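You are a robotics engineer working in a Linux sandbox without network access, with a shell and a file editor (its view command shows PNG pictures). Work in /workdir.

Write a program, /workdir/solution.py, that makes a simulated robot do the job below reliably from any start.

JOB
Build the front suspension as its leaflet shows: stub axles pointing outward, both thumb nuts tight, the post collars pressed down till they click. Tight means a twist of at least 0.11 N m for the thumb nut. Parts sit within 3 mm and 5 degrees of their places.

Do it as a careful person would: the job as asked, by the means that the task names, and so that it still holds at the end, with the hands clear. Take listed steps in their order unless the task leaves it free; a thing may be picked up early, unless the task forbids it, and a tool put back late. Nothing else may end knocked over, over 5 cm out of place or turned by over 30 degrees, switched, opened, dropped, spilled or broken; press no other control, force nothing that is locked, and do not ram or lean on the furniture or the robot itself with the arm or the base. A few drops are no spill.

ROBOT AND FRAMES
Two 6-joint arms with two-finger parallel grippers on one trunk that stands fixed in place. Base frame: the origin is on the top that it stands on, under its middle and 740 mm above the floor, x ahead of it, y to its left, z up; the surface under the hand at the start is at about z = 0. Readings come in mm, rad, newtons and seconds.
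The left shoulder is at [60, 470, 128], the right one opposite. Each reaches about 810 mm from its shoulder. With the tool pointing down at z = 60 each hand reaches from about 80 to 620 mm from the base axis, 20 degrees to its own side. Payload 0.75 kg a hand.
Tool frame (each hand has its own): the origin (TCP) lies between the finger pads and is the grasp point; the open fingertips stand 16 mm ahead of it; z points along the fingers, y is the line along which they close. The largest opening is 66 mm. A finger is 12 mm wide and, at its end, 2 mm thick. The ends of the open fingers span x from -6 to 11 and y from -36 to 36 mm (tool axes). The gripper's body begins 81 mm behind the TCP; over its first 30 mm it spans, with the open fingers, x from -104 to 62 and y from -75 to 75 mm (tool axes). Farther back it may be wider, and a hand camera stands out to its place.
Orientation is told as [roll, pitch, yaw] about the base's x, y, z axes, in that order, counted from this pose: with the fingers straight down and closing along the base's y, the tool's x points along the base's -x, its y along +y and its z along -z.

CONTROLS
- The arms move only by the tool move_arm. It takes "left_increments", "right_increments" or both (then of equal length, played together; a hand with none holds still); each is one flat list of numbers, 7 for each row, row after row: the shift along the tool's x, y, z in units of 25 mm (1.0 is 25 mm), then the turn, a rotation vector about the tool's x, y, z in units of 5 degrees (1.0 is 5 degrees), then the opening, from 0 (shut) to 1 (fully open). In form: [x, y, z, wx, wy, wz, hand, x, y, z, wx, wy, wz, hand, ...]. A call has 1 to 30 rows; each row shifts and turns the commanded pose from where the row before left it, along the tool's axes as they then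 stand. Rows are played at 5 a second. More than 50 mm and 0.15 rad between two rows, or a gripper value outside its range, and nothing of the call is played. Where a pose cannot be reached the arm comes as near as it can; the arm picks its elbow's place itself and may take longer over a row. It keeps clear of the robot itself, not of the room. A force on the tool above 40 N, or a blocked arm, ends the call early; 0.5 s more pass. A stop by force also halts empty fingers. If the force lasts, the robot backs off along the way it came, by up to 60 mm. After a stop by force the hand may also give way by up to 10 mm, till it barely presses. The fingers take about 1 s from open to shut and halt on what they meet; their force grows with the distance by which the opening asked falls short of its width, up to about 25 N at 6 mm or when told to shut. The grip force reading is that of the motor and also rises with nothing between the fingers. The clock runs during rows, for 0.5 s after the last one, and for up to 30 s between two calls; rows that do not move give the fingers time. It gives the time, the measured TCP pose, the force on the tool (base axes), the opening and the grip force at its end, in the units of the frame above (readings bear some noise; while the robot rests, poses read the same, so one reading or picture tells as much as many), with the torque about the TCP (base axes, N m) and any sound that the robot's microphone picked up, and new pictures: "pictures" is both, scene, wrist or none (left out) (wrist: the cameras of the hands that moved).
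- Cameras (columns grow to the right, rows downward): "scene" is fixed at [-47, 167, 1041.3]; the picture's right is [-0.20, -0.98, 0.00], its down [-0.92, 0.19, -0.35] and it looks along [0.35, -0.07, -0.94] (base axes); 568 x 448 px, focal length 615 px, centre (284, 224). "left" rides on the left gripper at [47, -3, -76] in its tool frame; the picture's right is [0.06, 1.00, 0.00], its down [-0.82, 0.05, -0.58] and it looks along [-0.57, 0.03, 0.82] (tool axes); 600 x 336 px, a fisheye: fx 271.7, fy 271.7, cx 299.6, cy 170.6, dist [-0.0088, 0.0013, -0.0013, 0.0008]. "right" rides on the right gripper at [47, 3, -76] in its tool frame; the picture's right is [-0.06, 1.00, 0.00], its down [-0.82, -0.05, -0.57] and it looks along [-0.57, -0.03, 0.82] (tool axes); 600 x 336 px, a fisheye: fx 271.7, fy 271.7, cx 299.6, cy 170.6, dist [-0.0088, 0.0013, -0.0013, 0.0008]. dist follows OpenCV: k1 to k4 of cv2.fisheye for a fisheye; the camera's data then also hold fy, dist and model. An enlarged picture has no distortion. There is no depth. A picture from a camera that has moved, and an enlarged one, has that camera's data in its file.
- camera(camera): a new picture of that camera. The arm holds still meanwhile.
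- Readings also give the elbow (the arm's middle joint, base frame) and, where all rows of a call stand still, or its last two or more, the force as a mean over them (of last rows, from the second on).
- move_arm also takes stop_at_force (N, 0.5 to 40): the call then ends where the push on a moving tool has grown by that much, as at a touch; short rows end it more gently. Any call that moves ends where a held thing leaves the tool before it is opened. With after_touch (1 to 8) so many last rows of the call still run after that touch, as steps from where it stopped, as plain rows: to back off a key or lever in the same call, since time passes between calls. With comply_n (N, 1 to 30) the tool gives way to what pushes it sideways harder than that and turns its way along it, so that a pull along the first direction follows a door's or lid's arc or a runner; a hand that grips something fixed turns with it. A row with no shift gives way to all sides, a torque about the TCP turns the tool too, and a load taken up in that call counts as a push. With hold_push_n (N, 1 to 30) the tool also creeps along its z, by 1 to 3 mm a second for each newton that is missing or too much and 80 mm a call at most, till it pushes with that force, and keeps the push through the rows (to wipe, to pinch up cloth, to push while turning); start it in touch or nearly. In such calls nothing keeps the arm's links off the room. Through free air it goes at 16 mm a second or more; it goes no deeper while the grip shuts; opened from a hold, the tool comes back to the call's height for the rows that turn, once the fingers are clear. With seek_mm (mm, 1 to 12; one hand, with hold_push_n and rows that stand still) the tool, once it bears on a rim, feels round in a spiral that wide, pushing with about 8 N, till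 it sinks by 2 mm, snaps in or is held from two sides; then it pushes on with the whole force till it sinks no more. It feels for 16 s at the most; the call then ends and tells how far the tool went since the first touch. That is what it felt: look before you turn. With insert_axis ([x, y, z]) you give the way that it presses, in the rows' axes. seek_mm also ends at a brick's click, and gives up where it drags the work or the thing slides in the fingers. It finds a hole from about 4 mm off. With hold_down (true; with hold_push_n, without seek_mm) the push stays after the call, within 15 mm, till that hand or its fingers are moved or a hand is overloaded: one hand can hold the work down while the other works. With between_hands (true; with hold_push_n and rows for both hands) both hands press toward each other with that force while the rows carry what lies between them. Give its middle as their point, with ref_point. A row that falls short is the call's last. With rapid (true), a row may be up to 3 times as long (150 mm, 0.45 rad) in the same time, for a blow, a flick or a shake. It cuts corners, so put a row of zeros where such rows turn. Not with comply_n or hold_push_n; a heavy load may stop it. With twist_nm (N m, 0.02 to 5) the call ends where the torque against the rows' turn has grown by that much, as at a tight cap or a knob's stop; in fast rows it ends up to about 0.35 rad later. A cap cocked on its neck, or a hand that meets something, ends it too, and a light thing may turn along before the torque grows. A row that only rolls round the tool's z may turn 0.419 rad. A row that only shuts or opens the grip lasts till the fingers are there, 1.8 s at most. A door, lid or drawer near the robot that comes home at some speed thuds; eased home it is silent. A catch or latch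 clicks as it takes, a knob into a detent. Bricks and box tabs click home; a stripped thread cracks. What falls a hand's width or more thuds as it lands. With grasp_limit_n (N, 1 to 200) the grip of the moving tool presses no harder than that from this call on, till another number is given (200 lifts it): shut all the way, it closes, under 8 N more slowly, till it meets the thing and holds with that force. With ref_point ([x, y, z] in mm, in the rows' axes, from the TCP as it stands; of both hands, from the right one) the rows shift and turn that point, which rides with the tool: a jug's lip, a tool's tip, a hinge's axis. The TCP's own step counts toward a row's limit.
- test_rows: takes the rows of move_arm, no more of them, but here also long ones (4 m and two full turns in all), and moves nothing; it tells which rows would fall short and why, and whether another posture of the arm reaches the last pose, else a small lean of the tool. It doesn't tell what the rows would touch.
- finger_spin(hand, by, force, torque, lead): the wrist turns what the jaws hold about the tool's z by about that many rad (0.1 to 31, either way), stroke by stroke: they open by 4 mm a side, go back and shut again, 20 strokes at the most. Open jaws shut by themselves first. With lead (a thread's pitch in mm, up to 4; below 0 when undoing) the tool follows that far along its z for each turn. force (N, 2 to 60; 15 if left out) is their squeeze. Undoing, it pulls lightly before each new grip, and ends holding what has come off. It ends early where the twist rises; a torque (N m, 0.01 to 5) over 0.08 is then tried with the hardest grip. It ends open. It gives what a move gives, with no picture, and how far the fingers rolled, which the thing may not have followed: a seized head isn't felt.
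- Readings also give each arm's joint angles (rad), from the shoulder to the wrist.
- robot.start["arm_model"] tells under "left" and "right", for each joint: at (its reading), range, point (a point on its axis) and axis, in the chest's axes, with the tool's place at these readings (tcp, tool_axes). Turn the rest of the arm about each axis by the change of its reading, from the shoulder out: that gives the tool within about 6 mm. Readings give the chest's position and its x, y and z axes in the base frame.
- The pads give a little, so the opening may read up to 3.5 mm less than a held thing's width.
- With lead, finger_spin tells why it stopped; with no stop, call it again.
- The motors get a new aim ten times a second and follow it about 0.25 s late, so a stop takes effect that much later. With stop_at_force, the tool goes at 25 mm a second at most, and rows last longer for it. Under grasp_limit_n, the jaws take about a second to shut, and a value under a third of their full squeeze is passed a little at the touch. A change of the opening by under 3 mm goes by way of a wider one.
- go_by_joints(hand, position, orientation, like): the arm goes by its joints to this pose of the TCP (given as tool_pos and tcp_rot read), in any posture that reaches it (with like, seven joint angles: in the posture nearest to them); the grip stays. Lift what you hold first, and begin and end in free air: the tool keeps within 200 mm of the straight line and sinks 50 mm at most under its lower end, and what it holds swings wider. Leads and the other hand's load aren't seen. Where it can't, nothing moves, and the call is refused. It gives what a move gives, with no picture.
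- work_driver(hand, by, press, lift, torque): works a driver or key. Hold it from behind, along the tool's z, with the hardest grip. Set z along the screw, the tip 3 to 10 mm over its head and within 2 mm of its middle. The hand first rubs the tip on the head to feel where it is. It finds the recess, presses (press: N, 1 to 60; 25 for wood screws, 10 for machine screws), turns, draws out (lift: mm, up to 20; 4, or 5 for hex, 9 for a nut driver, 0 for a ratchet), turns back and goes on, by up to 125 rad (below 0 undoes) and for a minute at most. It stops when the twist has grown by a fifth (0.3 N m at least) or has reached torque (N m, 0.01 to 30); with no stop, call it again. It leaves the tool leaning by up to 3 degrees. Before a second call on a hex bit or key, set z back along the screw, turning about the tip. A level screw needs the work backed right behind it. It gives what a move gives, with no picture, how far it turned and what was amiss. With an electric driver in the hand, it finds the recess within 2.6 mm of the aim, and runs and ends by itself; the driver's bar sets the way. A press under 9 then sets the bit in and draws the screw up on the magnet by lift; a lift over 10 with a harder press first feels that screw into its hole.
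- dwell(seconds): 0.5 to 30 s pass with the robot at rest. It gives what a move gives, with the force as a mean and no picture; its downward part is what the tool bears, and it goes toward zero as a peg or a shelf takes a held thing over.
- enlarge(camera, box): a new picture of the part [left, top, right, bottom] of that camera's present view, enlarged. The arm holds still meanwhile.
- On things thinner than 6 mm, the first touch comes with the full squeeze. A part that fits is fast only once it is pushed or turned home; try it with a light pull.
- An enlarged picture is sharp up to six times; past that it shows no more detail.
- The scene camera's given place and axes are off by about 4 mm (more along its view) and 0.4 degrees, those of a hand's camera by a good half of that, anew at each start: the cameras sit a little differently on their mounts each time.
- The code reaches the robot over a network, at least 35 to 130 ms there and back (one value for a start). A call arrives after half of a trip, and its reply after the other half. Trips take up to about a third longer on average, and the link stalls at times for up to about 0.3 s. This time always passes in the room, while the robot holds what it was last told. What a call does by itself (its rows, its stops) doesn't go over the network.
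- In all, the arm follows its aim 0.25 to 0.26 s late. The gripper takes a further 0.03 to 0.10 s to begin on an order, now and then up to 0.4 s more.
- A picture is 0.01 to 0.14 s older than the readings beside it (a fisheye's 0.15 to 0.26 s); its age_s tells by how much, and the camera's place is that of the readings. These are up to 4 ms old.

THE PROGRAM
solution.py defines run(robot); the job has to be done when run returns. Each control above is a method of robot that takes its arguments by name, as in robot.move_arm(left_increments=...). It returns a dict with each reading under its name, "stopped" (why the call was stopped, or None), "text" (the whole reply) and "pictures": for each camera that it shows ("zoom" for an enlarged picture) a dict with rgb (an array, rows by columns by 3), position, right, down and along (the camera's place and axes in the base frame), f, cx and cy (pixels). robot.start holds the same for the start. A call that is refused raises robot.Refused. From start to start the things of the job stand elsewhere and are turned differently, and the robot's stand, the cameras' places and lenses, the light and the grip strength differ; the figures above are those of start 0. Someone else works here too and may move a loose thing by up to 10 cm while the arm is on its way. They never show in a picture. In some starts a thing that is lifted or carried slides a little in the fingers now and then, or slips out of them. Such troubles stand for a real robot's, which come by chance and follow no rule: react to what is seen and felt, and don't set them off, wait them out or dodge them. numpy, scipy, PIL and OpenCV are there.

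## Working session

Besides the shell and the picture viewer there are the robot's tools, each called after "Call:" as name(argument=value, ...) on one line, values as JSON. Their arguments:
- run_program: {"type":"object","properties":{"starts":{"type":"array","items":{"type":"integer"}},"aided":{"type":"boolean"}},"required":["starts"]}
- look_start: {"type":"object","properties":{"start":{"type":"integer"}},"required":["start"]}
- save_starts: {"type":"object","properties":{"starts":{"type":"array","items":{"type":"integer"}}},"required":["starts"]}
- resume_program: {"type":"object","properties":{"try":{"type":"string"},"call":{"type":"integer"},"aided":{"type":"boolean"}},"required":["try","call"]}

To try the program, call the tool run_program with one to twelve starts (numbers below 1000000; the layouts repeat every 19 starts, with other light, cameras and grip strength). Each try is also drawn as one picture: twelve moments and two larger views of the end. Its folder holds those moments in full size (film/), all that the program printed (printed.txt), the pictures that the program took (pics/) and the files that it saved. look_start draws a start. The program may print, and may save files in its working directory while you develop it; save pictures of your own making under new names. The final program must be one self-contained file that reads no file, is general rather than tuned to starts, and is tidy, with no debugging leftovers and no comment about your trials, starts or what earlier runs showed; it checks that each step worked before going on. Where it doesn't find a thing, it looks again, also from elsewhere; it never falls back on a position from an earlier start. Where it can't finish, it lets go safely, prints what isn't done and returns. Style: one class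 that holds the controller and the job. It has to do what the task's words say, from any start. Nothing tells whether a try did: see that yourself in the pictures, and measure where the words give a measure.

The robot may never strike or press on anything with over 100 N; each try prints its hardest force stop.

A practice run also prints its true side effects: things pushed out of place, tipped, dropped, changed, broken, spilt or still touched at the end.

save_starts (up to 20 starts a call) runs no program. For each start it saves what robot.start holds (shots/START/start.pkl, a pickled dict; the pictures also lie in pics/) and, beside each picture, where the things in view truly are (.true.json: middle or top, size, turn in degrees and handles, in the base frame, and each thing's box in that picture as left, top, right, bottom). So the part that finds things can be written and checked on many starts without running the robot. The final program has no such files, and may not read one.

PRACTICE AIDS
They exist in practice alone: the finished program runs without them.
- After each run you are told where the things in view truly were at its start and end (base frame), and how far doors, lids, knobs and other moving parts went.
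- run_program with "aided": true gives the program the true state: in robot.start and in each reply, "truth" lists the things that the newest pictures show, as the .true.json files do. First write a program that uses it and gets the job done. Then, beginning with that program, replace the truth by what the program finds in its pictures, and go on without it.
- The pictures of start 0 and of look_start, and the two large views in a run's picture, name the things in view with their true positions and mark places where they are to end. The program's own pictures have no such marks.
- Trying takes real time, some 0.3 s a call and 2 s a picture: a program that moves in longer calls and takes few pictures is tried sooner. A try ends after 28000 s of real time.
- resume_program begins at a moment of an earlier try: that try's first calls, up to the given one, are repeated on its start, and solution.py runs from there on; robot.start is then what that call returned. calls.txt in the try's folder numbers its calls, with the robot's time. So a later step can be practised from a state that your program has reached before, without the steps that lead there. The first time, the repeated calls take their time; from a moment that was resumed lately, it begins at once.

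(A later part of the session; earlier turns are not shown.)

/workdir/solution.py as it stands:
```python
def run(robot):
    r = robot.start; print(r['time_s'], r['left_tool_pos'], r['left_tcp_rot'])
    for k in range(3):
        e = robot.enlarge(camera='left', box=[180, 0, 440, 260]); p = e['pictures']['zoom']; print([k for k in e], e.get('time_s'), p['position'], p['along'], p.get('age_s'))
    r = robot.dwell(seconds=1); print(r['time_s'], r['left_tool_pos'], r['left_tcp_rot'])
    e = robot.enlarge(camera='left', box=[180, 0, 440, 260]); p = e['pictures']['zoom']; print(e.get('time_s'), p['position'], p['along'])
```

```bash
cd /workdir; echo 46; grep -v SAVED runs/022_start46/log.txt | grep -A60 'plan cross' | cut -c1-150 | sed 's/the force on the tool passed its limit/FORCE/' | head -24; echo 56;  grep -v SAVED runs/022_start56/log.txt | grep -A60 'plan thumb' | cut -c1-150 | head -26; echo 52; grep -v SAVED runs/022_start52/log.txt | grep -A60 'plan thumb' | cut -c1-150 | tail -n +20| head -64
```

```text
46
 758 101 c390 v96 plan cross brace [256.99 -88.03   0.  ] right 3.67 35.00 True
 774 102 c393 v97 inspect cross brace 0.70 [-0.61  0.57  0.32] [-0.28  0.23 -0.1  -0.02 -0.03 -0.03]
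 776 102 c394 v97 STOP move_arm stopped in row 5 (right hand): FORCE at 47 N (the readings are from after the stop); 
 778 102 c395 v97 STOP move_arm stopped in row 6 (right hand): FORCE at 40 N (the readings are from after the stop); 
 787 102 c400 v97 grasp 0.00 [ 6.11 -2.52 -7.71  1.04  0.32  1.11] 16.10
 787 102 c400 v97 LOST LookupError('the fingers have not closed on the cross brace') [245.75 -87.09  26.44]
 804 111 c406 v99 surveyed; missing []
 804 111 c406 v99 plan cross brace [256.73 -87.51   0.  ] right 3.67 35.00 True
 814 112 c408 v100 inspect cross brace 0.74 [-0.6   0.64  0.25] [-0.17 -0.37  0.18 -0.02 -0.05  0.32]
 816 112 c409 v100 STOP move_arm stopped in row 5 (right hand): FORCE at 49 N (the readings are from after the stop);
 818 112 c410 v100 STOP move_arm stopped in row 5 (right hand): FORCE at 40 N (the readings are from after the stop);
 819 112 c411 v100 STOP move_arm stopped in row 5 (right hand): FORCE at 43 N (the readings are from after the stop);
 821 112 c412 v100 STOP move_arm stopped in row 6 (right hand): FORCE at 41 N (the readings are from after the stop);
 822 112 c413 v100 STOP move_arm stopped in row 4 (right hand): FORCE at 40 N (the readings are from after the stop);
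 824 112 c414 v100 STOP move_arm stopped in row 5 (right hand): FORCE at 43 N (the readings are from after the stop);
 825 112 c415 v100 grasp 0.00 [ 35.12  -9.49 -49.51   4.78   3.41   4.27] 17.40
 825 112 c415 v100 LOST LookupError('the fingers have not closed on the cross brace') [244.39 -80.29  77.31]
 841 121 c421 v102 surveyed; missing []
 841 122 c421 v102 plan cross brace [256.64 -88.03   0.  ] right 3.67 35.00 True
 852 122 c423 v103 inspect cross brace 0.74 [-0.62  0.62  0.35] [-0.07  0.01  0.15 -0.   -0.06  0.24]
 861 123 c429 v103 grasp 15.50 [ 0.14  0.22  0.44 -0.21  0.06 -0.26] 21.70
 863 123 c431 v104 grip cross brace 0.68 296.83 [ 0.33 -0.12 -0.12 -0.04  0.54 -0.26] 15.50
 873 123 c433 v104 STOP move_arm stopped in row 9 (right hand): FORCE at 47 N (the readings are from after the stop);
 873 123 c434 v105 grip cross brace 0.85 298.81 [-0.31 -0.    0.2  -0.23 -1.86 -0.05] 15.50
56
 750 124 c376 v95 plan thumb nut [ 166.51 -146.87    0.  ] right 0.00 0.00 False
 757 124 c378 v96 inspect thumb nut 0.39 [ 1.46 -0.16 -0.99] [-0.16  0.06  0.36 -0.01  0.11 -0.58]
 764 124 c383 v96 grasp 15.00 [ 0.56 -0.44  0.73 -0.17  0.02  0.19] 33.30
 766 125 c385 v97 grip thumb nut 0.36 109.10 [-0.2  -0.18  0.32  0.29  0.25  0.08] 15.00
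 771 125 c387 v98 chassis 0.68 244.38 [ 0.25 -0.14  0.47 -0.07 -0.06 -0.08]
 773 125 c389 v99 grip thumb nut 0.35 109.10 [ 0.18  0.02 -0.23 -0.06  0.04 -0.01] 15.00
 777 125 c392 v99 engage 0 0 [-0.29 -0.01  3.12]
 779 125 c393 v99 sink 5 [-0.01 -0.51 -4.38] [7.87, 17.26, 4.03]
 780 125 c394 v99 sink 2 [ 0.27 -0.29  0.21] [3.74, 6.61, 9.83]
 784 126 c397 v100 check thumb nut 0.35 145.20 [ 0.26 -0.06  0.27 -0.14  0.51 -0.36] [0.35 0.34] 0.14
 788 126 c399 v101 chassis 0.75 820.77 [-0.11 -0.03  0.25 -0.    0.05  0.  ]
 788 126 c399 v101 tighten right 0.00
 801 126 c406 v101 stroke 0 [ 0.35 -0.42  9.45] 14.60 [-0.12  0.13  9.24] -2.09 14.60 False
 821 126 c414 v101 stroke 1 [-0.16 -0.15  9.74] 14.60 [-0.27 -0.42  9.44] -2.09 14.60 False
 843 126 c424 v101 stroke 2 [-0.35  0.34  9.54] 14.60 [-0.05 -0.03 11.64] -2.09 14.60 False
 858 126 c433 v101 STOP move_arm stopped in row 3 (right hand): the torque grew by the amount asked; the commanded pose is now the measured one []
 858 126 c433 v101 seated 1.90 [ 0.21 -0.65  6.73]
 862 126 c434 v101 stroke 3 [ 0.3  -0.13  6.23] 14.60 [ 0.42 -0.44  7.33] 1.21 14.60 False
 878 126 c443 v101 stroke 4 [-0.29  1.22 11.25] 14.60 [ 1.1   0.27 10.65] -2.09 14.60 False
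 900 126 c453 v101 stroke 5 [ 0.28 -0.78  8.67] 15.00 [-0.14  0.55 12.46] -2.09 15.00 False
 923 127 c463 v101 stroke 6 [ 0.11  0.47 11.76] 15.00 [ 0.5   0.33 11.86] -2.08 15.00 False
 940 127 c473 v101 STOP move_arm stopped in row 3 (right hand): the torque grew by the amount asked; the commanded pose is now the measured one []
 940 127 c473 v101 seated 2.04 [ 0.27 -0.    8.86]
 942 127 c474 v101 STOP move_arm stopped in row 5 (right hand): the torque grew by the amount asked; the commanded pose is now the measured one []
 943 127 c475 v101 STOP move_arm stopped in row 4 (right hand): the torque grew by the amount asked; the commanded pose is now the measured one []
 943 127 c475 v101 more True
52
1088 124 c593 v122 stroke 6 [-0.01 -0.09  7.74] 14.40 [0.38 0.3  7.43] -2.09 14.40 False
1111 124 c600 v122 stroke 7 [0.19 0.28 7.34] 14.40 [0.17 0.22 7.12] -2.09 14.40 False
1135 124 c607 v122 stroke 8 [0.08 0.   7.72] 14.40 [0.18 0.16 7.22] -2.10 14.40 False
1149 124 c615 v122 STOP move_arm stopped in row 4 (left hand): the torque grew by the amount asked; the commanded pose is now the measured one []
1149 124 c615 v122 seated 1.74 [0.15 0.21 8.7 ]
1151 124 c616 v122 STOP move_arm stopped in row 4 (left hand): the torque grew by the amount asked; the commanded pose is now the measured one []
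1153 124 c617 v122 STOP move_arm stopped in row 5 (left hand): the torque grew by the amount asked; the commanded pose is now the measured one []
1153 124 c617 v122 more True
1153 124 c617 v122 stroke 9 [0.15 0.14 8.7 ] 14.40 [0.24 0.22 8.79] 1.47 14.40 True
1157 125 c621 v123 check thumb nut 0.38 143.07 [ 0.25  0.29  0.83  0.82 -0.6   0.3 ] [0.38 0.38] 0.19
1157 125 c621 v123 plan thumb nut [262.75 -78.48   0.  ] left 0.84 8.00 False
1165 126 c623 v124 inspect thumb nut 0.31 [ 1.27 -0.09 -0.44] [ 1.33 -1.47 -0.13  0.09 -0.11  0.25]
1175 126 c630 v124 grasp 14.40 [-1.83  0.19  1.8  -0.19 -0.15 -0.  ] 33.20
1177 126 c632 v125 grip thumb nut 0.30 105.60 [-0.55  0.07  0.5   0.07  0.89 -0.08] 14.40
1181 127 c634 v126 chassis 0.64 262.16 [-0.07  0.33  0.07 -0.08 -0.11  0.03]
1183 127 c636 v127 grip thumb nut 0.29 105.62 [-0.04 -0.01  0.05 -0.09 -0.11 -0.02] 14.40
1186 127 c638 v127 engage 0 0 [0.1  0.   1.97]
1188 127 c639 v127 sink 5 [ 0.3  -0.42 -4.16] [-1.21, 1.52, -1.21]
1189 127 c640 v127 sink 2 [ 0.66 -0.79 -0.  ] [12.53, -13.16, 8.23]
1192 127 c643 v128 check thumb nut 0.29 146.99 [-0.14 -0.32  0.66  0.64 -0.54  1.03] [0.29 0.29] 0.08
1198 128 c645 v129 chassis 0.70 884.50 [-0.27  0.    0.54  0.09  0.08 -0.02]
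1198 128 c645 v129 tighten left 1.75
1217 128 c654 v129 stroke 0 [-0.45 -2.18  6.06] 14.40 [1.96 0.56 5.85] -2.08 14.40 False
1239 128 c664 v129 stroke 1 [-0.66 -1.22  9.86] 14.40 [1.63 0.65 9.66] -2.08 14.40 False
1257 128 c674 v129 STOP move_arm stopped in row 4 (left hand): the torque grew by the amount asked; the commanded pose is now the measured one []
1257 128 c674 v129 seated 1.65 [-7.74 -6.53 10.41]
1260 128 c675 v129 STOP move_arm stopped in row 7 (left hand): the torque grew by the amount asked; the commanded pose is now the measured one []
1262 128 c676 v129 more False
1262 128 c676 v129 stroke 2 [-2.11 -6.1  10.04] 12.50 [-12.55  -5.38   8.58] 1.00 0.00 True
1266 128 c680 v130 check thumb nut 0.33 145.66 [0.28 0.49 3.57 0.01 0.15 0.7 ] [0.06 0.33] 0.30
1266 128 c680 v130 plan foam bumper [588.61 366.35   0.  ] left 0.00 0.00 False
1272 129 c682 v131 inspect foam bumper 0.59 [-0.03  0.02 -0.23] [ 0.09  0.74  0.55 -0.21 -0.03 -0.  ]
1282 129 c689 v131 grasp 41.00 [ 1.22 -1.44  2.42  0.05  0.38  0.24] 32.80
1284 129 c691 v132 grip foam bumper 0.57 318.55 [ 0.01  0.06 -0.45 -0.43 -0.97 -0.31] 41.00
1290 130 c693 v133 chassis 0.59 88.02 [ 0.13 -0.05  0.2  -0.03  0.03 -0.08]
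1292 130 c695 v134 grip foam bumper 0.57 306.09 [ 0.08 -0.04  5.04  0.22  1.36  0.14] 41.00
1298 130 c700 v134 engage 0 0 [ 0.22 -0.38  5.22  0.16 -0.38  5.02]
1300 130 c701 v134 sink 5 [-0.46  0.73 -6.54 -0.51  0.73 -6.81] [2.45, -3.62, 5.37]
1305 130 c702 v134 sink 2 [-0.48  0.47  0.06 -0.49  0.47  0.26] [3.66, -4.42, 15.97]
1308 131 c705 v135 check foam bumper 0.57 382.78 [-0.45  0.42 -0.1  -0.16 -0.16  0.04] [0.57 0.57] 0.56
1308 131 c705 v135 plan bumper plate [354.27 -79.67   0.  ] right 1.68 16.00 False
1317 131 c708 v136 inspect bumper plate 0.63 [ 0.15 -2.38 -0.53] [ 0.56  0.44  0.03 -0.05 -0.24 -0.17]
1326 132 c715 v136 grasp 19.40 [ 0.45  0.35  0.66 -0.01  0.13 -0.03] 32.80
1328 132 c717 v137 grip bumper plate 0.66 353.14 [-0.16 -0.08  0.14  0.17 -0.14  0.05] 19.40
1334 132 c719 v138 chassis 0.59 271.91 [ 0.24  0.02  0.39 -0.04 -0.01  0.1 ]
1336 132 c721 v139 grip bumper plate 0.62 353.68 [ 0.21  0.02 -0.24 -0.    0.32 -0.04] 19.40
1342 132 c726 v139 engage 0 0 [-0.38 -1.25  0.9  -0.59 -1.25  1.33]
1344 132 c727 v139 sink 5 [-0.09  0.27 -3.22  0.02  0.27 -3.2 ] [3.91, 5.62, 4.3]
1346 132 c728 v139 sink 8 [ 0.09  0.25 -8.52  0.07  0.25 -8.5 ] [6.92, 10.64, 3.62]
1349 132 c729 v139 sink 2 [-0.01  1.   -0.26  0.07  1.   -0.13] [2.25, 2.51, 7.37]
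1352 133 c732 v140 check bumper plate 0.52 443.53 [-0.01  0.12  1.15  0.06 -0.91  0.01] [0.52 0.52] 0.49
1352 133 c732 v140 plan post collar [247.52 112.02   0.  ] left 0.00 0.00 False
1360 134 c735 v141 inspect post collar 0.58 [-0.08 -1.25 -0.2 ] [ 0.04 -1.66  0.12 -0.01 -0.11 -0.38]
1370 134 c742 v141 grasp 13.70 [-0.94  0.64  0.42 -0.06  0.08  0.07] 33.30
1372 134 c744 v142 grip post collar 0.57 151.20 [-0.11  0.02 -0.18 -0.06 -0.16 -0.02] 13.70
1379 134 c746 v143 chassis 0.62 227.52 [ 0.07 -0.28  0.07 -0.05 -0.05 -0.1 ]
1380 135 c748 v144 grip post collar 0.52 151.20 [-0.01 -0.03  0.08  0.05  0.07 -0.04] 13.70
1387 135 c753 v144 engage 0 0 [ 0.03 -0.91  3.91]
1389 135 c754 v144 sink 5 [ 1.58 -0.04 -1.16] [-0.34, -0.86, 5.3]
1390 135 c756 v145 grip post collar 0.50 151.20 [ 0.02  0.   -0.09  0.12 -0.03 -0.04] 13.70
1398 135 c761 v145 engage 0 0 [0.11 0.18 2.45]
1399 135 c762 v145 sink 5 [-0.2   0.13 -4.96] [1.15, -1.25, 3.91]
1402 135 c763 v145 SOUND ['heard: snap'] {}
1402 135 c763 v145 sink 2 [0.3  0.45 0.89] [3.4, -2.9, 14.92]
```

```bash
cd /workdir && cat mk.sh && wc -l src/*.py dev/*.py && cat src/a_geom.py src/b_shapes.py
```

```text
#!/bin/bash
cd /workdir; cat src/*.py dev/hooks.py $(for n in "$@"; do echo dev/$n.py; done) > solution.py; python -m py_compile solution.py && rm -rf __pycache__
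  246 src/a_geom.py
  145 src/b_shapes.py
  181 src/c_view.py
  122 src/d_arm.py
  351 src/e_ctl.py
   82 src/f_find.py
   64 src/g_hold.py
  272 src/h_job.py
   34 dev/base.py
   77 dev/hooks.py
   38 dev/kin.py
   41 dev/models.py
   11 dev/x_build.py
   33 dev/x_close.py
   25 dev/x_col.py
   23 dev/x_gbj.py
   22 dev/x_nut.py
   18 dev/x_nut2.py
   14 dev/x_survey.py
 1799 total
"""Builds the front suspension of the leaflet with two soft arms, guided by the hand cameras."""
from itertools import product
from types import SimpleNamespace as Record

import cv2
import numpy as np
from scipy.spatial.transform import Rotation

X, Y, Z = np.eye(3)
DOWN = np.diag([-1.0, 1.0, -1.0])
norm = np.linalg.norm
rad = np.radians


# ---------------------------------------------------------------- poses (mm and rad, 4 x 4 matrices)

def turn(vector):
    return cv2.Rodrigues(np.asarray(vector, float))[0]


def turn_of(matrix):
    axis = np.array([matrix[2, 1] - matrix[1, 2], matrix[0, 2] - matrix[2, 0], matrix[1, 0] - matrix[0, 1]]) / 2
    sine, cosine = np.sqrt(axis @ axis), (matrix[0, 0] + matrix[1, 1] + matrix[2, 2] - 1) / 2
    if cosine < -0.9:
        return Rotation.from_matrix(matrix[:3, :3]).as_rotvec()
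    return axis * np.arctan2(sine, cosine) / sine if sine > 1e-9 else axis


def pose(position=(0, 0, 0), rotation=None, yaw=0.0):
    out = np.eye(4)
    out[:3, :3] = turn(Z * yaw) if rotation is None else rotation
    out[:3, 3] = position
    return out


def inv(a):
    return pose(-a[:3, :3].T @ a[:3, 3], a[:3, :3].T)


def apply(a, points):
    return np.asarray(points, float) @ a[:3, :3].T + a[:3, 3]


def twist(six):
    return pose(six[:3], turn(six[3:]))


def twist_of(a):
    return np.concatenate([a[:3, 3], turn_of(a)])


def shifted(a, by):
    return pose(a[:3, 3] + by, a[:3, :3])


def turned(a, by, about):
    """The pose turned by a rotation vector about a point, both in the outer frame."""
    rotation = turn(by)
    return pose(about - rotation @ about, rotation) @ a


def adjoint(a):
    """Carries a twist from the frame of the pose into the outer frame."""
    x, y, z = a[:3, 3]
    out = np.zeros((6, 6))
    out[:3, :3] = out[3:, 3:] = a[:3, :3]
    out[:3, 3:] = np.array([[0, -z, y], [z, 0, -x], [-y, x, 0]]) @ a[:3, :3]
    return out


def yaw_of(a):
    return np.arctan2(a[1, 0], a[0, 0])


def tilt_of(a):
    return np.arccos(np.clip(a[2, 2], -1, 1))


def upright(a, height=0.0):
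    return pose((a[0, 3], a[1, 3], height), yaw=yaw_of(a))


def wrap(angle):
    return (angle + np.pi) % (2 * np.pi) - np.pi


def unit(v):
    return v / np.maximum(norm(v, axis=-1, keepdims=True), 1e-12)


def spread(*sigmas):
    """Information matrix of a pose from its six standard deviations (mm, then degrees)."""
    return np.diag(1 / np.r_[sigmas[:3], rad(sigmas[3:])] ** 2)


# ---------------------------------------------------------------- outlines, solids and shapes

def circle(radius, x=0.0, y=0.0, count=24):
    a = np.arange(count) * 2 * np.pi / count
    return np.c_[x + radius * np.cos(a), y + radius * np.sin(a)]


def rounded(corners, radii, steps=4):
    """The counter-clockwise polygon with its corners rounded."""
    corners = np.asarray(corners, float)
    out = []
    for k, radius in enumerate(np.broadcast_to(radii, len(corners))):
        a, b = unit(corners[k] - corners[k - 1]), unit(corners[(k + 1) % len(corners)] - corners[k])
        if radius == 0:
            out.append(corners[k])
            continue
        bend = np.arccos(a @ b)
        middle = corners[k] + unit(b - a) * radius / np.cos(bend / 2)
        angles = np.arctan2(-a[0], a[1]) + np.linspace(0, bend, steps + 1)
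        out += list(middle + radius * np.c_[np.cos(angles), np.sin(angles)])
    return np.array(out)


def box(x0, x1, y0, y1, radius=0.0):
    return rounded([(x0, y0), (x1, y0), (x1, y1), (x0, y1)], radius)


def strip(a, b, width):
    a, b = np.array(a, float), np.array(b, float)
    side = unit(b - a)[::-1] * [1, -1] * width / 2
    return np.array([a + side, b + side, b - side, a - side])


def inset(outline, by):
    after = unit(np.roll(outline, -1, 0) - outline)[:, ::-1] * [-1, 1]
    before = np.roll(after, 1, 0)
    return outline + by * (after + before) / (1 + (after * before).sum(1))[:, None]


def loft(levels, holes=(), frame=None, gap=1.5, weight=1.0, blocks=True):
    """A convex solid through outlines at rising heights, with sample points on its edges."""
    rings = np.array([np.c_[outline, np.full(len(outline), z)] for outline, z in levels])
    along = np.roll(rings, -1, 1) - rings
    faces = unit(np.cross(along[:-1] + along[1:], rings[1:] - rings[:-1]))
    count = rings.shape[1]
    bands = np.concatenate([np.tile(-Z, (1, count, 1)), faces, np.tile(Z, (1, count, 1))])
    lines = [(rings, along, bands[:-1], bands[1:], gap * 0.6),
             (rings[:-1], rings[1:] - rings[:-1], np.roll(faces, 1, 1), faces, gap)]
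    for x, y, radius, z in holes:
        ring = np.c_[circle(radius * 1.006, x, y), np.full(24, z)]
        run = np.roll(ring, -1, 0) - ring
        lines.append((ring, run, np.tile(Z, (24, 1)), unit(np.cross(Z, run)), 0.0))
    samples = []
    for *parts, step in lines:
        start, run, first, second = (p.reshape(-1, 3) for p in parts)
        length = norm(run, axis=1)
        pieces = np.maximum(1, np.round(length / (step or 9))).astype(int)
        k = np.repeat(np.arange(len(start)), pieces)
        part = (np.concatenate([np.arange(n) for n in pieces]) + 0.5) / pieces[k]
        share = np.minimum(1, length[k] / pieces[k] / (step or 0.6))
        samples.append((start[k] + run[k] * part[:, None], unit(run[k]), first[k], second[k], share * weight))
    point, tangent, first, second, share = (np.concatenate(a) for a in zip(*samples))
    frame = np.eye(4) if frame is None else frame
    rotation = frame[:3, :3].T
    normals = np.r_[faces.reshape(-1, 3), [-Z, Z]] @ rotation
    anchors = apply(frame, np.r_[rings[:-1].reshape(-1, 3), rings[0, :1], rings[-1, :1]])
    corners = apply(frame, rings.reshape(-1, 3))
    return Record(point=apply(frame, point), tangent=tangent @ rotation, first=first @ rotation,
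                  second=second @ rotation, weight=share, normals=normals, offsets=(normals * anchors).sum(1),
                  corners=corners, low=corners.min(0), high=corners.max(0), blocks=blocks,
                  holes={(x, y, 0.0) for x, y, *_ in holes})


def prism(outline, z0, z1, bevel=0.0, holes=(), **more):
    """An upright prism with bevelled rims; holes are (x, y, radius), with a chamfer at the top."""
    inner = inset(outline, bevel)
    levels = [(inner, z0), (outline, z0 + bevel), (outline, z1 - bevel), (inner, z1)] if bevel \
        else [(outline, z0), (outline, z1)]
    return loft(levels, [(x, y, radius + out, z1 - 0.4 + out) for x, y, radius in holes for out in (0, 0.4)], **more)


def pin(x, y, radius, z0, z1, taper, rise, **more):
    return loft([(circle(radius, x, y), z0), (circle(radius, x, y), z1 - rise), (circle(radius - taper, x, y), z1)],
                **more)


def depth(solid, points):
    """Signed distance from the solid's nearest face plane: below zero inside."""
    return (points @ solid.normals.T - solid.offsets).max(1)


def shadowed(solid, points, eye, margin):
    """Which of the points the eye cannot see for this solid."""
    ray = eye - points
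    ray[np.abs(ray) < 1e-9] = 1e-9
    a, b = (solid.low - margin - points) / ray, (solid.high + margin - points) / ray
    near = np.flatnonzero(np.maximum(np.minimum(a, b).max(1), 0) < np.maximum(a, b).min(1))
    out = np.zeros(len(points), bool)
    if len(near):
        rate = ray[near] @ solid.normals.T
        rate[np.abs(rate) < 1e-9] = 1e-9
        reach = (solid.offsets + margin - points[near] @ solid.normals.T) / rate
        out[near] = np.where(rate < 0, reach, 0).max(1).clip(0) < np.where(rate > 0, reach, 1).min(1)
    return out


def union(solids, margin=0.25):
    """A rigid shape of solids, with those edge samples that lie on its surface."""
    owner = np.concatenate([np.full(len(s.point), k) for k, s in enumerate(solids)])
    points = np.concatenate([s.point for s in solids])
    keep = np.concatenate([s.weight for s in solids]) > 0
    blocking = [(k, s) for k, s in enumerate(solids) if s.blocks]
    for k, solid in blocking:
        keep &= (owner == k) | (depth(solid, points) > 0.08)
    shape = Record(blocking=blocking, owner=owner[keep], margin=margin,
                   corners=np.concatenate([s.corners for s in solids]),
                   holes=np.array([hole for s in solids for hole in s.holes]))
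    for name in ("point", "tangent", "first", "second", "weight"):
        setattr(shape, name, np.concatenate([getattr(s, name) for s in solids])[keep])
    shape.crease = (shape.first * shape.second).sum(1) < np.cos(rad(28))
    shape.middle = (shape.corners.min(0) + shape.corners.max(0)) / 2
    shape.radius = norm(shape.corners - shape.middle, axis=1).max()
    rim = shape.crease & (shape.second[:, 2] > 0.99) | (shape.first[:, 2] > 0.99) & shape.crease
    shape.top = shape.point[rim] + np.cross(Z, shape.tangent[rim]) * np.where(shape.first[rim, 2:] > 0.99, -1.2, 1.2)
    shape.cloud = points[np.unique(np.round(points / 3), axis=0, return_index=True)[1]]
    return shape


def hidden_by(shape, place, points, margin=0.0):
    """Which of the points a shape at this place hides from an eye at the origin."""
    back = inv(place)
    local = apply(back, points)
    return np.any([shadowed(solid, local, back[:3, 3], shape.margin + margin) for _, solid in shape.blocking], axis=0)


def distance(shape, place, points):
    local = apply(inv(place), points)
    return np.min([depth(solid, local) for _, solid in shape.blocking], axis=0)


def edges_of(shape, eye):
    """The indices of the edge samples that an eye sees, and which of them lie on a contour."""
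    ray = eye - shape.point
    first, second = (ray * shape.first).sum(1) > 0, (ray * shape.second).sum(1) > 0
    seen = np.flatnonzero((first ^ second) | (first & shape.crease))
    if len(shape.blocking) > 1:
        points, owner = shape.point[seen], shape.owner[seen]
        seen = seen[~np.any([shadowed(s, points, eye, 0.02) & (owner != k) for k, s in shape.blocking], axis=0)]
    return seen, (first ^ second)[seen]


# ---------------------------------------------------------------- the hand, the chassis and the parts

OPEN = 66.0
TIPS = np.array([2.5, 0.0, 16.0])


def finger_shape(side):
    def level(z, x0, x1, y0, y1):
        return box(x0, x1, *sorted((side * y0, side * y1))), z
    return union([loft([level(-44, -22, 26, 5, 25), level(16, -3.5, 8.5, 0, 1.5)], gap=3),
                  loft([level(-81, -22, 26, 5, 25), level(-44, -22, 36, 5, 25)], gap=6)], margin=0.7)


FINGERS = {side: finger_shape(side) for side in (1, -1)}
PALM = union([prism(box(-32, 34, -77, 77), -115, -79, gap=25), prism(box(30, 64, -14, 14), -100, -62, gap=25),
              prism(box(-155, 40, -48, 48), -215, -103, gap=25)])


def fingers_at(tool, width):
    return [(shape, tool @ pose(Y * side * width / 2)) for side, shape in FINGERS.items()]


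def chassis_shape():
    solids = [prism(box(-69.6, 50, -61.7, 61.7, 3.6), 0, 4.9),
              prism(box(-66, 36, -32, 32), 4.9, 20.5, weight=0),
              prism(rounded([(-38, -39.8), (40, -39.8), (40, 39.8), (-38, 39.8)], [0, 3.7, 3.7, 0]), 20.5, 23),
              prism(rounded([(-79.4, -44.2), (-55.9, -55.7), (-35.7, -39.8), (-35.7, 39.8), (-55.9, 55.7),
                             (-79.4, 44.2)], [4.6, 4.6, 0, 0, 4.6, 4.6]), 20.5, 23)]
    for side in (1, -1):
        solids += [pin(-16, 24 * side, 2.47, 22, 79.2, 0.7, 1.0), pin(16, 24 * side, 2.45, 22, 93.1, 0.7, 1.0),
                   pin(-62, 30 * side, 3.29, 22, 77.9, 0.55, 0.8)]
        for x in (-62.5, 43.6):
            solids += [prism(circle(3.0, x, 55.1 * side), 5.0, 5.1, blocks=False, weight=0.4),
                       prism(circle(1.1, x, 55.1 * side, 12), 6.2, 6.3, blocks=False, weight=0.6)]
    return union(solids)


CHASSIS = chassis_shape()
TRUNK = union([prism(circle(52, count=12), -10, 25), prism(circle(42, count=12), 0, 140),
               prism(circle(22, count=12), 0, 900)])
FOOT_RADIUS = 95
FOOT = union([prism(circle(FOOT_RADIUS + 8, count=12), -5, 22), prism(circle(60, count=12), 0, 150)])


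def leaflet_shape(margin):
    """A board that leans back from its lower edge, with the space behind it and a margin round that."""
    stand = [(box(x + 2 - margin, 175, -207 - 2 * margin, 207 + 2 * margin), z) for x, z in ((0, 0), (150, 260))]
    board = prism(box(0, 300, -208, 208), -1, 0, frame=pose(rotation=turn(-Y * rad(60))), gap=3)
    return union([board, loft(stand, gap=50, weight=0)], margin=2)


LEAFLET, LEAFLET_ZONE = leaflet_shape(0), leaflet_shape(15)


def bar_shape(length, width, radius, span, bore):
    return union([prism(box(-length / 2, length / 2, -width / 2, width / 2, radius), 0, 8, 0.4,
                        [(x, 0, bore) for x in (-span / 2, span / 2)])])


def wishbone_shape(height, kingpin):
    solids = [prism(box(-23, 23, -7, 7, 2), 0, height, 0.4, [(-16, 0, 2.85), (16, 0, 2.85)]),
              prism(box(-8, 8, 51, 65, 3.7), 0, 8, 0.4, [] if kingpin else [(0, 58, 2.5)])]
    solids += [prism(strip((18.85 * side, 3), (3.3 * side, 54), 7.3), 0, 7.9) for side in (1, -1)]
    return union(solids + [pin(0, 58, 2, 7, 45, 0.6, 1)] * kingpin)


def steering_shape(side):
    axle = pose((0, 0, 6.9), turn(-side * np.pi / 2 * X))
    return union([prism(box(-7, 7, -7, 7, 1.9), 0, 14, 0.4, gap=1), prism(circle(3.6), 13, 16.8, 0.4, [(0, 0, 2.3)], gap=1),
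                  prism(circle(4.9), 6, 9, frame=axle, gap=1), prism(circle(2.5), 7, 26, 0.3, frame=axle, gap=1),
                  prism(rounded(strip((3, 0.77 * side), (30, -6 * side), 8), [0, 1.5, 1.5, 0]), 0, 5, 0.4, gap=1),
                  loft([(circle(2.55 * np.cos(a), 26, -5 * side, 12), 9.6 + 2.55 * np.sin(a))
                        for a in rad(np.arange(-75, 76, 25))], weight=0.4)])


def ring_shape(radius, bore, z0, z1, bevel=0.0):
    return union([prism(circle(radius, count=36), z0, z1, bevel, [(0, 0, bore)], gap=1)])


def foam_shape():
    outline = rounded([(-24.1, 33.8), (-24.1, -33.8), (-4.4, -62), (18.2, -64.3), (18.2, 64.3), (-4.4, 62)],
                      [21.6, 21.6, 17.5, 7.4, 7.4, 17.5])
    return union([prism(outline, 0, 21.8, 0.5, [(0, -30, 3.7), (0, 30, 3.7)], gap=2.5)])


def kind(name, shape, likeness, grasps, tint=(0, 0), shade=(-9, 9), clarity=0.5):
    """A kind of part that looks the same after a turn by likeness (degrees; 0 if it is round).

    Each grasp gives the direction in which the fingers close, the width, and the fingertips' x and height.
    Tint and shade are its colour against the table; clarity is the least share of its edges that a picture shows.
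    """
    middle, radius = cv2.minEnclosingCircle(shape.corners[:, :2].astype(np.float32))
    return Record(name=name, shape=shape, likeness=likeness, grasps=grasps, tint=np.array(tint), shade=shade,
                  clarity=clarity, middle=np.r_[middle, 0], radius=radius, height=shape.corners[:, 2].max())


RISER = kind("riser block", bar_shape(46, 14, 1.8, 32, 2.9), 180, [(90, 14, 0, 1.5), (0, 46, 0, 1.5)], (0.2, -0.7))
LOWER = kind("lower wishbone", wishbone_shape(35, True), 360, [(90, 14, 0, 21), (0, 46, 0, 21)], shade=(-9, -0.1),
             clarity=0.45)
STEERING = {side: kind(f"{name} steering block", steering_shape(side), 360, [(0, 14, 0, 6.5)], (0.75, -0.33),
                       clarity=0.38) for side, name in ((1, "left"), (-1, "right"))}
SPRING = kind("kingpin spring", ring_shape(5.85, 4.4, 0.7, 11.4), 0, [(90, 12, 0, 2.5)], clarity=0.33)
UPPER = kind("upper wishbone", wishbone_shape(8, False), 360, [(90, 14, 0, 1.5), (0, 46, 0, 1.5)], shade=(-0.25, 9),
             clarity=0.45)
BRACE = kind("cross brace", bar_shape(66, 16, 5.3, 48, 2.9), 180, [(90, 16, 0, 1.5)], (-0.55, 0.6))
NUT = kind("thumb nut", ring_shape(8, 2.85, 1, 9.8), 0, [(90, 15, -TIPS[0], 2.5)], (1.1, -0.05), clarity=0.3)
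FOAM = kind("foam bumper", foam_shape(), 360, [(0, 42, -3, 12)], clarity=0.45)
PLATE = kind("bumper plate", bar_shape(84, 20, 7, 60, 3.75), 180, [(90, 20, 0, 1.5)], (0.12, -1.3))
COLLAR = kind("post collar", ring_shape(7.5, 3.75, 0, 10, 0.5), 0, [(90, 14, 0, 2)], (-0.08, -0.85))
KINDS = [RISER, LOWER, *STEERING.values(), SPRING, UPPER, BRACE, NUT, FOAM, PLATE, COLLAR]


def step_of(kind, position, yaw, entry, base=None):
    """A part's seat, on the chassis or on an earlier step's part, and how high above it the pins end."""
    return Record(kind=kind, seat=pose(position, yaw=rad(yaw)), entry=entry, base=base, part=None)


def leaflet_steps():
    sides = (1, -1)
    steps = [step_of(RISER, (0, 24 * side, 23), 0, 70) for side in sides]
    lowers = {side: step_of(LOWER, (0, 24 * side, 31), 90 - 90 * side, 62) for side in sides}
    steps += lowers.values()
    steps += [step_of(STEERING[side], (0, 58, 8), 90 - 90 * side, 37, lowers[side]) for side in sides]
    steps += [step_of(SPRING, (0, 58, 22), 0, 23, lowers[side]) for side in sides]
    steps += [step_of(UPPER, (0, 0, 35), 0, 27, lowers[side]) for side in sides]
    steps += [step_of(BRACE, (16, 0, 74), 90, 19)] + [step_of(NUT, (16, 24 * side, 82), 0, 11) for side in sides]
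    steps += [step_of(FOAM, (-62, 0, 23), 0, 55), step_of(PLATE, (-62, 0, 45), 90, 33)]
    return steps + [step_of(COLLAR, (-62, 30 * side, 53), 0, 25) for side in sides]


def turns_of(kind, gap):
    """The turns about the vertical that leave a part as it looks; for a round one, every gap degrees."""
    return [pose(yaw=yaw) for yaw in rad(np.arange(0, 360, kind.likeness or gap))]


def looks_like(kind, tint):
    strength = norm(tint[:2])
    coloured = strength > 0.22 and unit(tint[:2]) @ unit(kind.tint) > 0.92 if kind.tint.any() else strength < 0.22
    return coloured and kind.shade[0] < tint[2] < kind.shade[1]


def surround(kind, place, margin):
    """Points that enclose a part at this place with a margin."""
    return np.concatenate([apply(place, kind.shape.corners) + margin * way for way in (X, -X, Y, -Y)])
```

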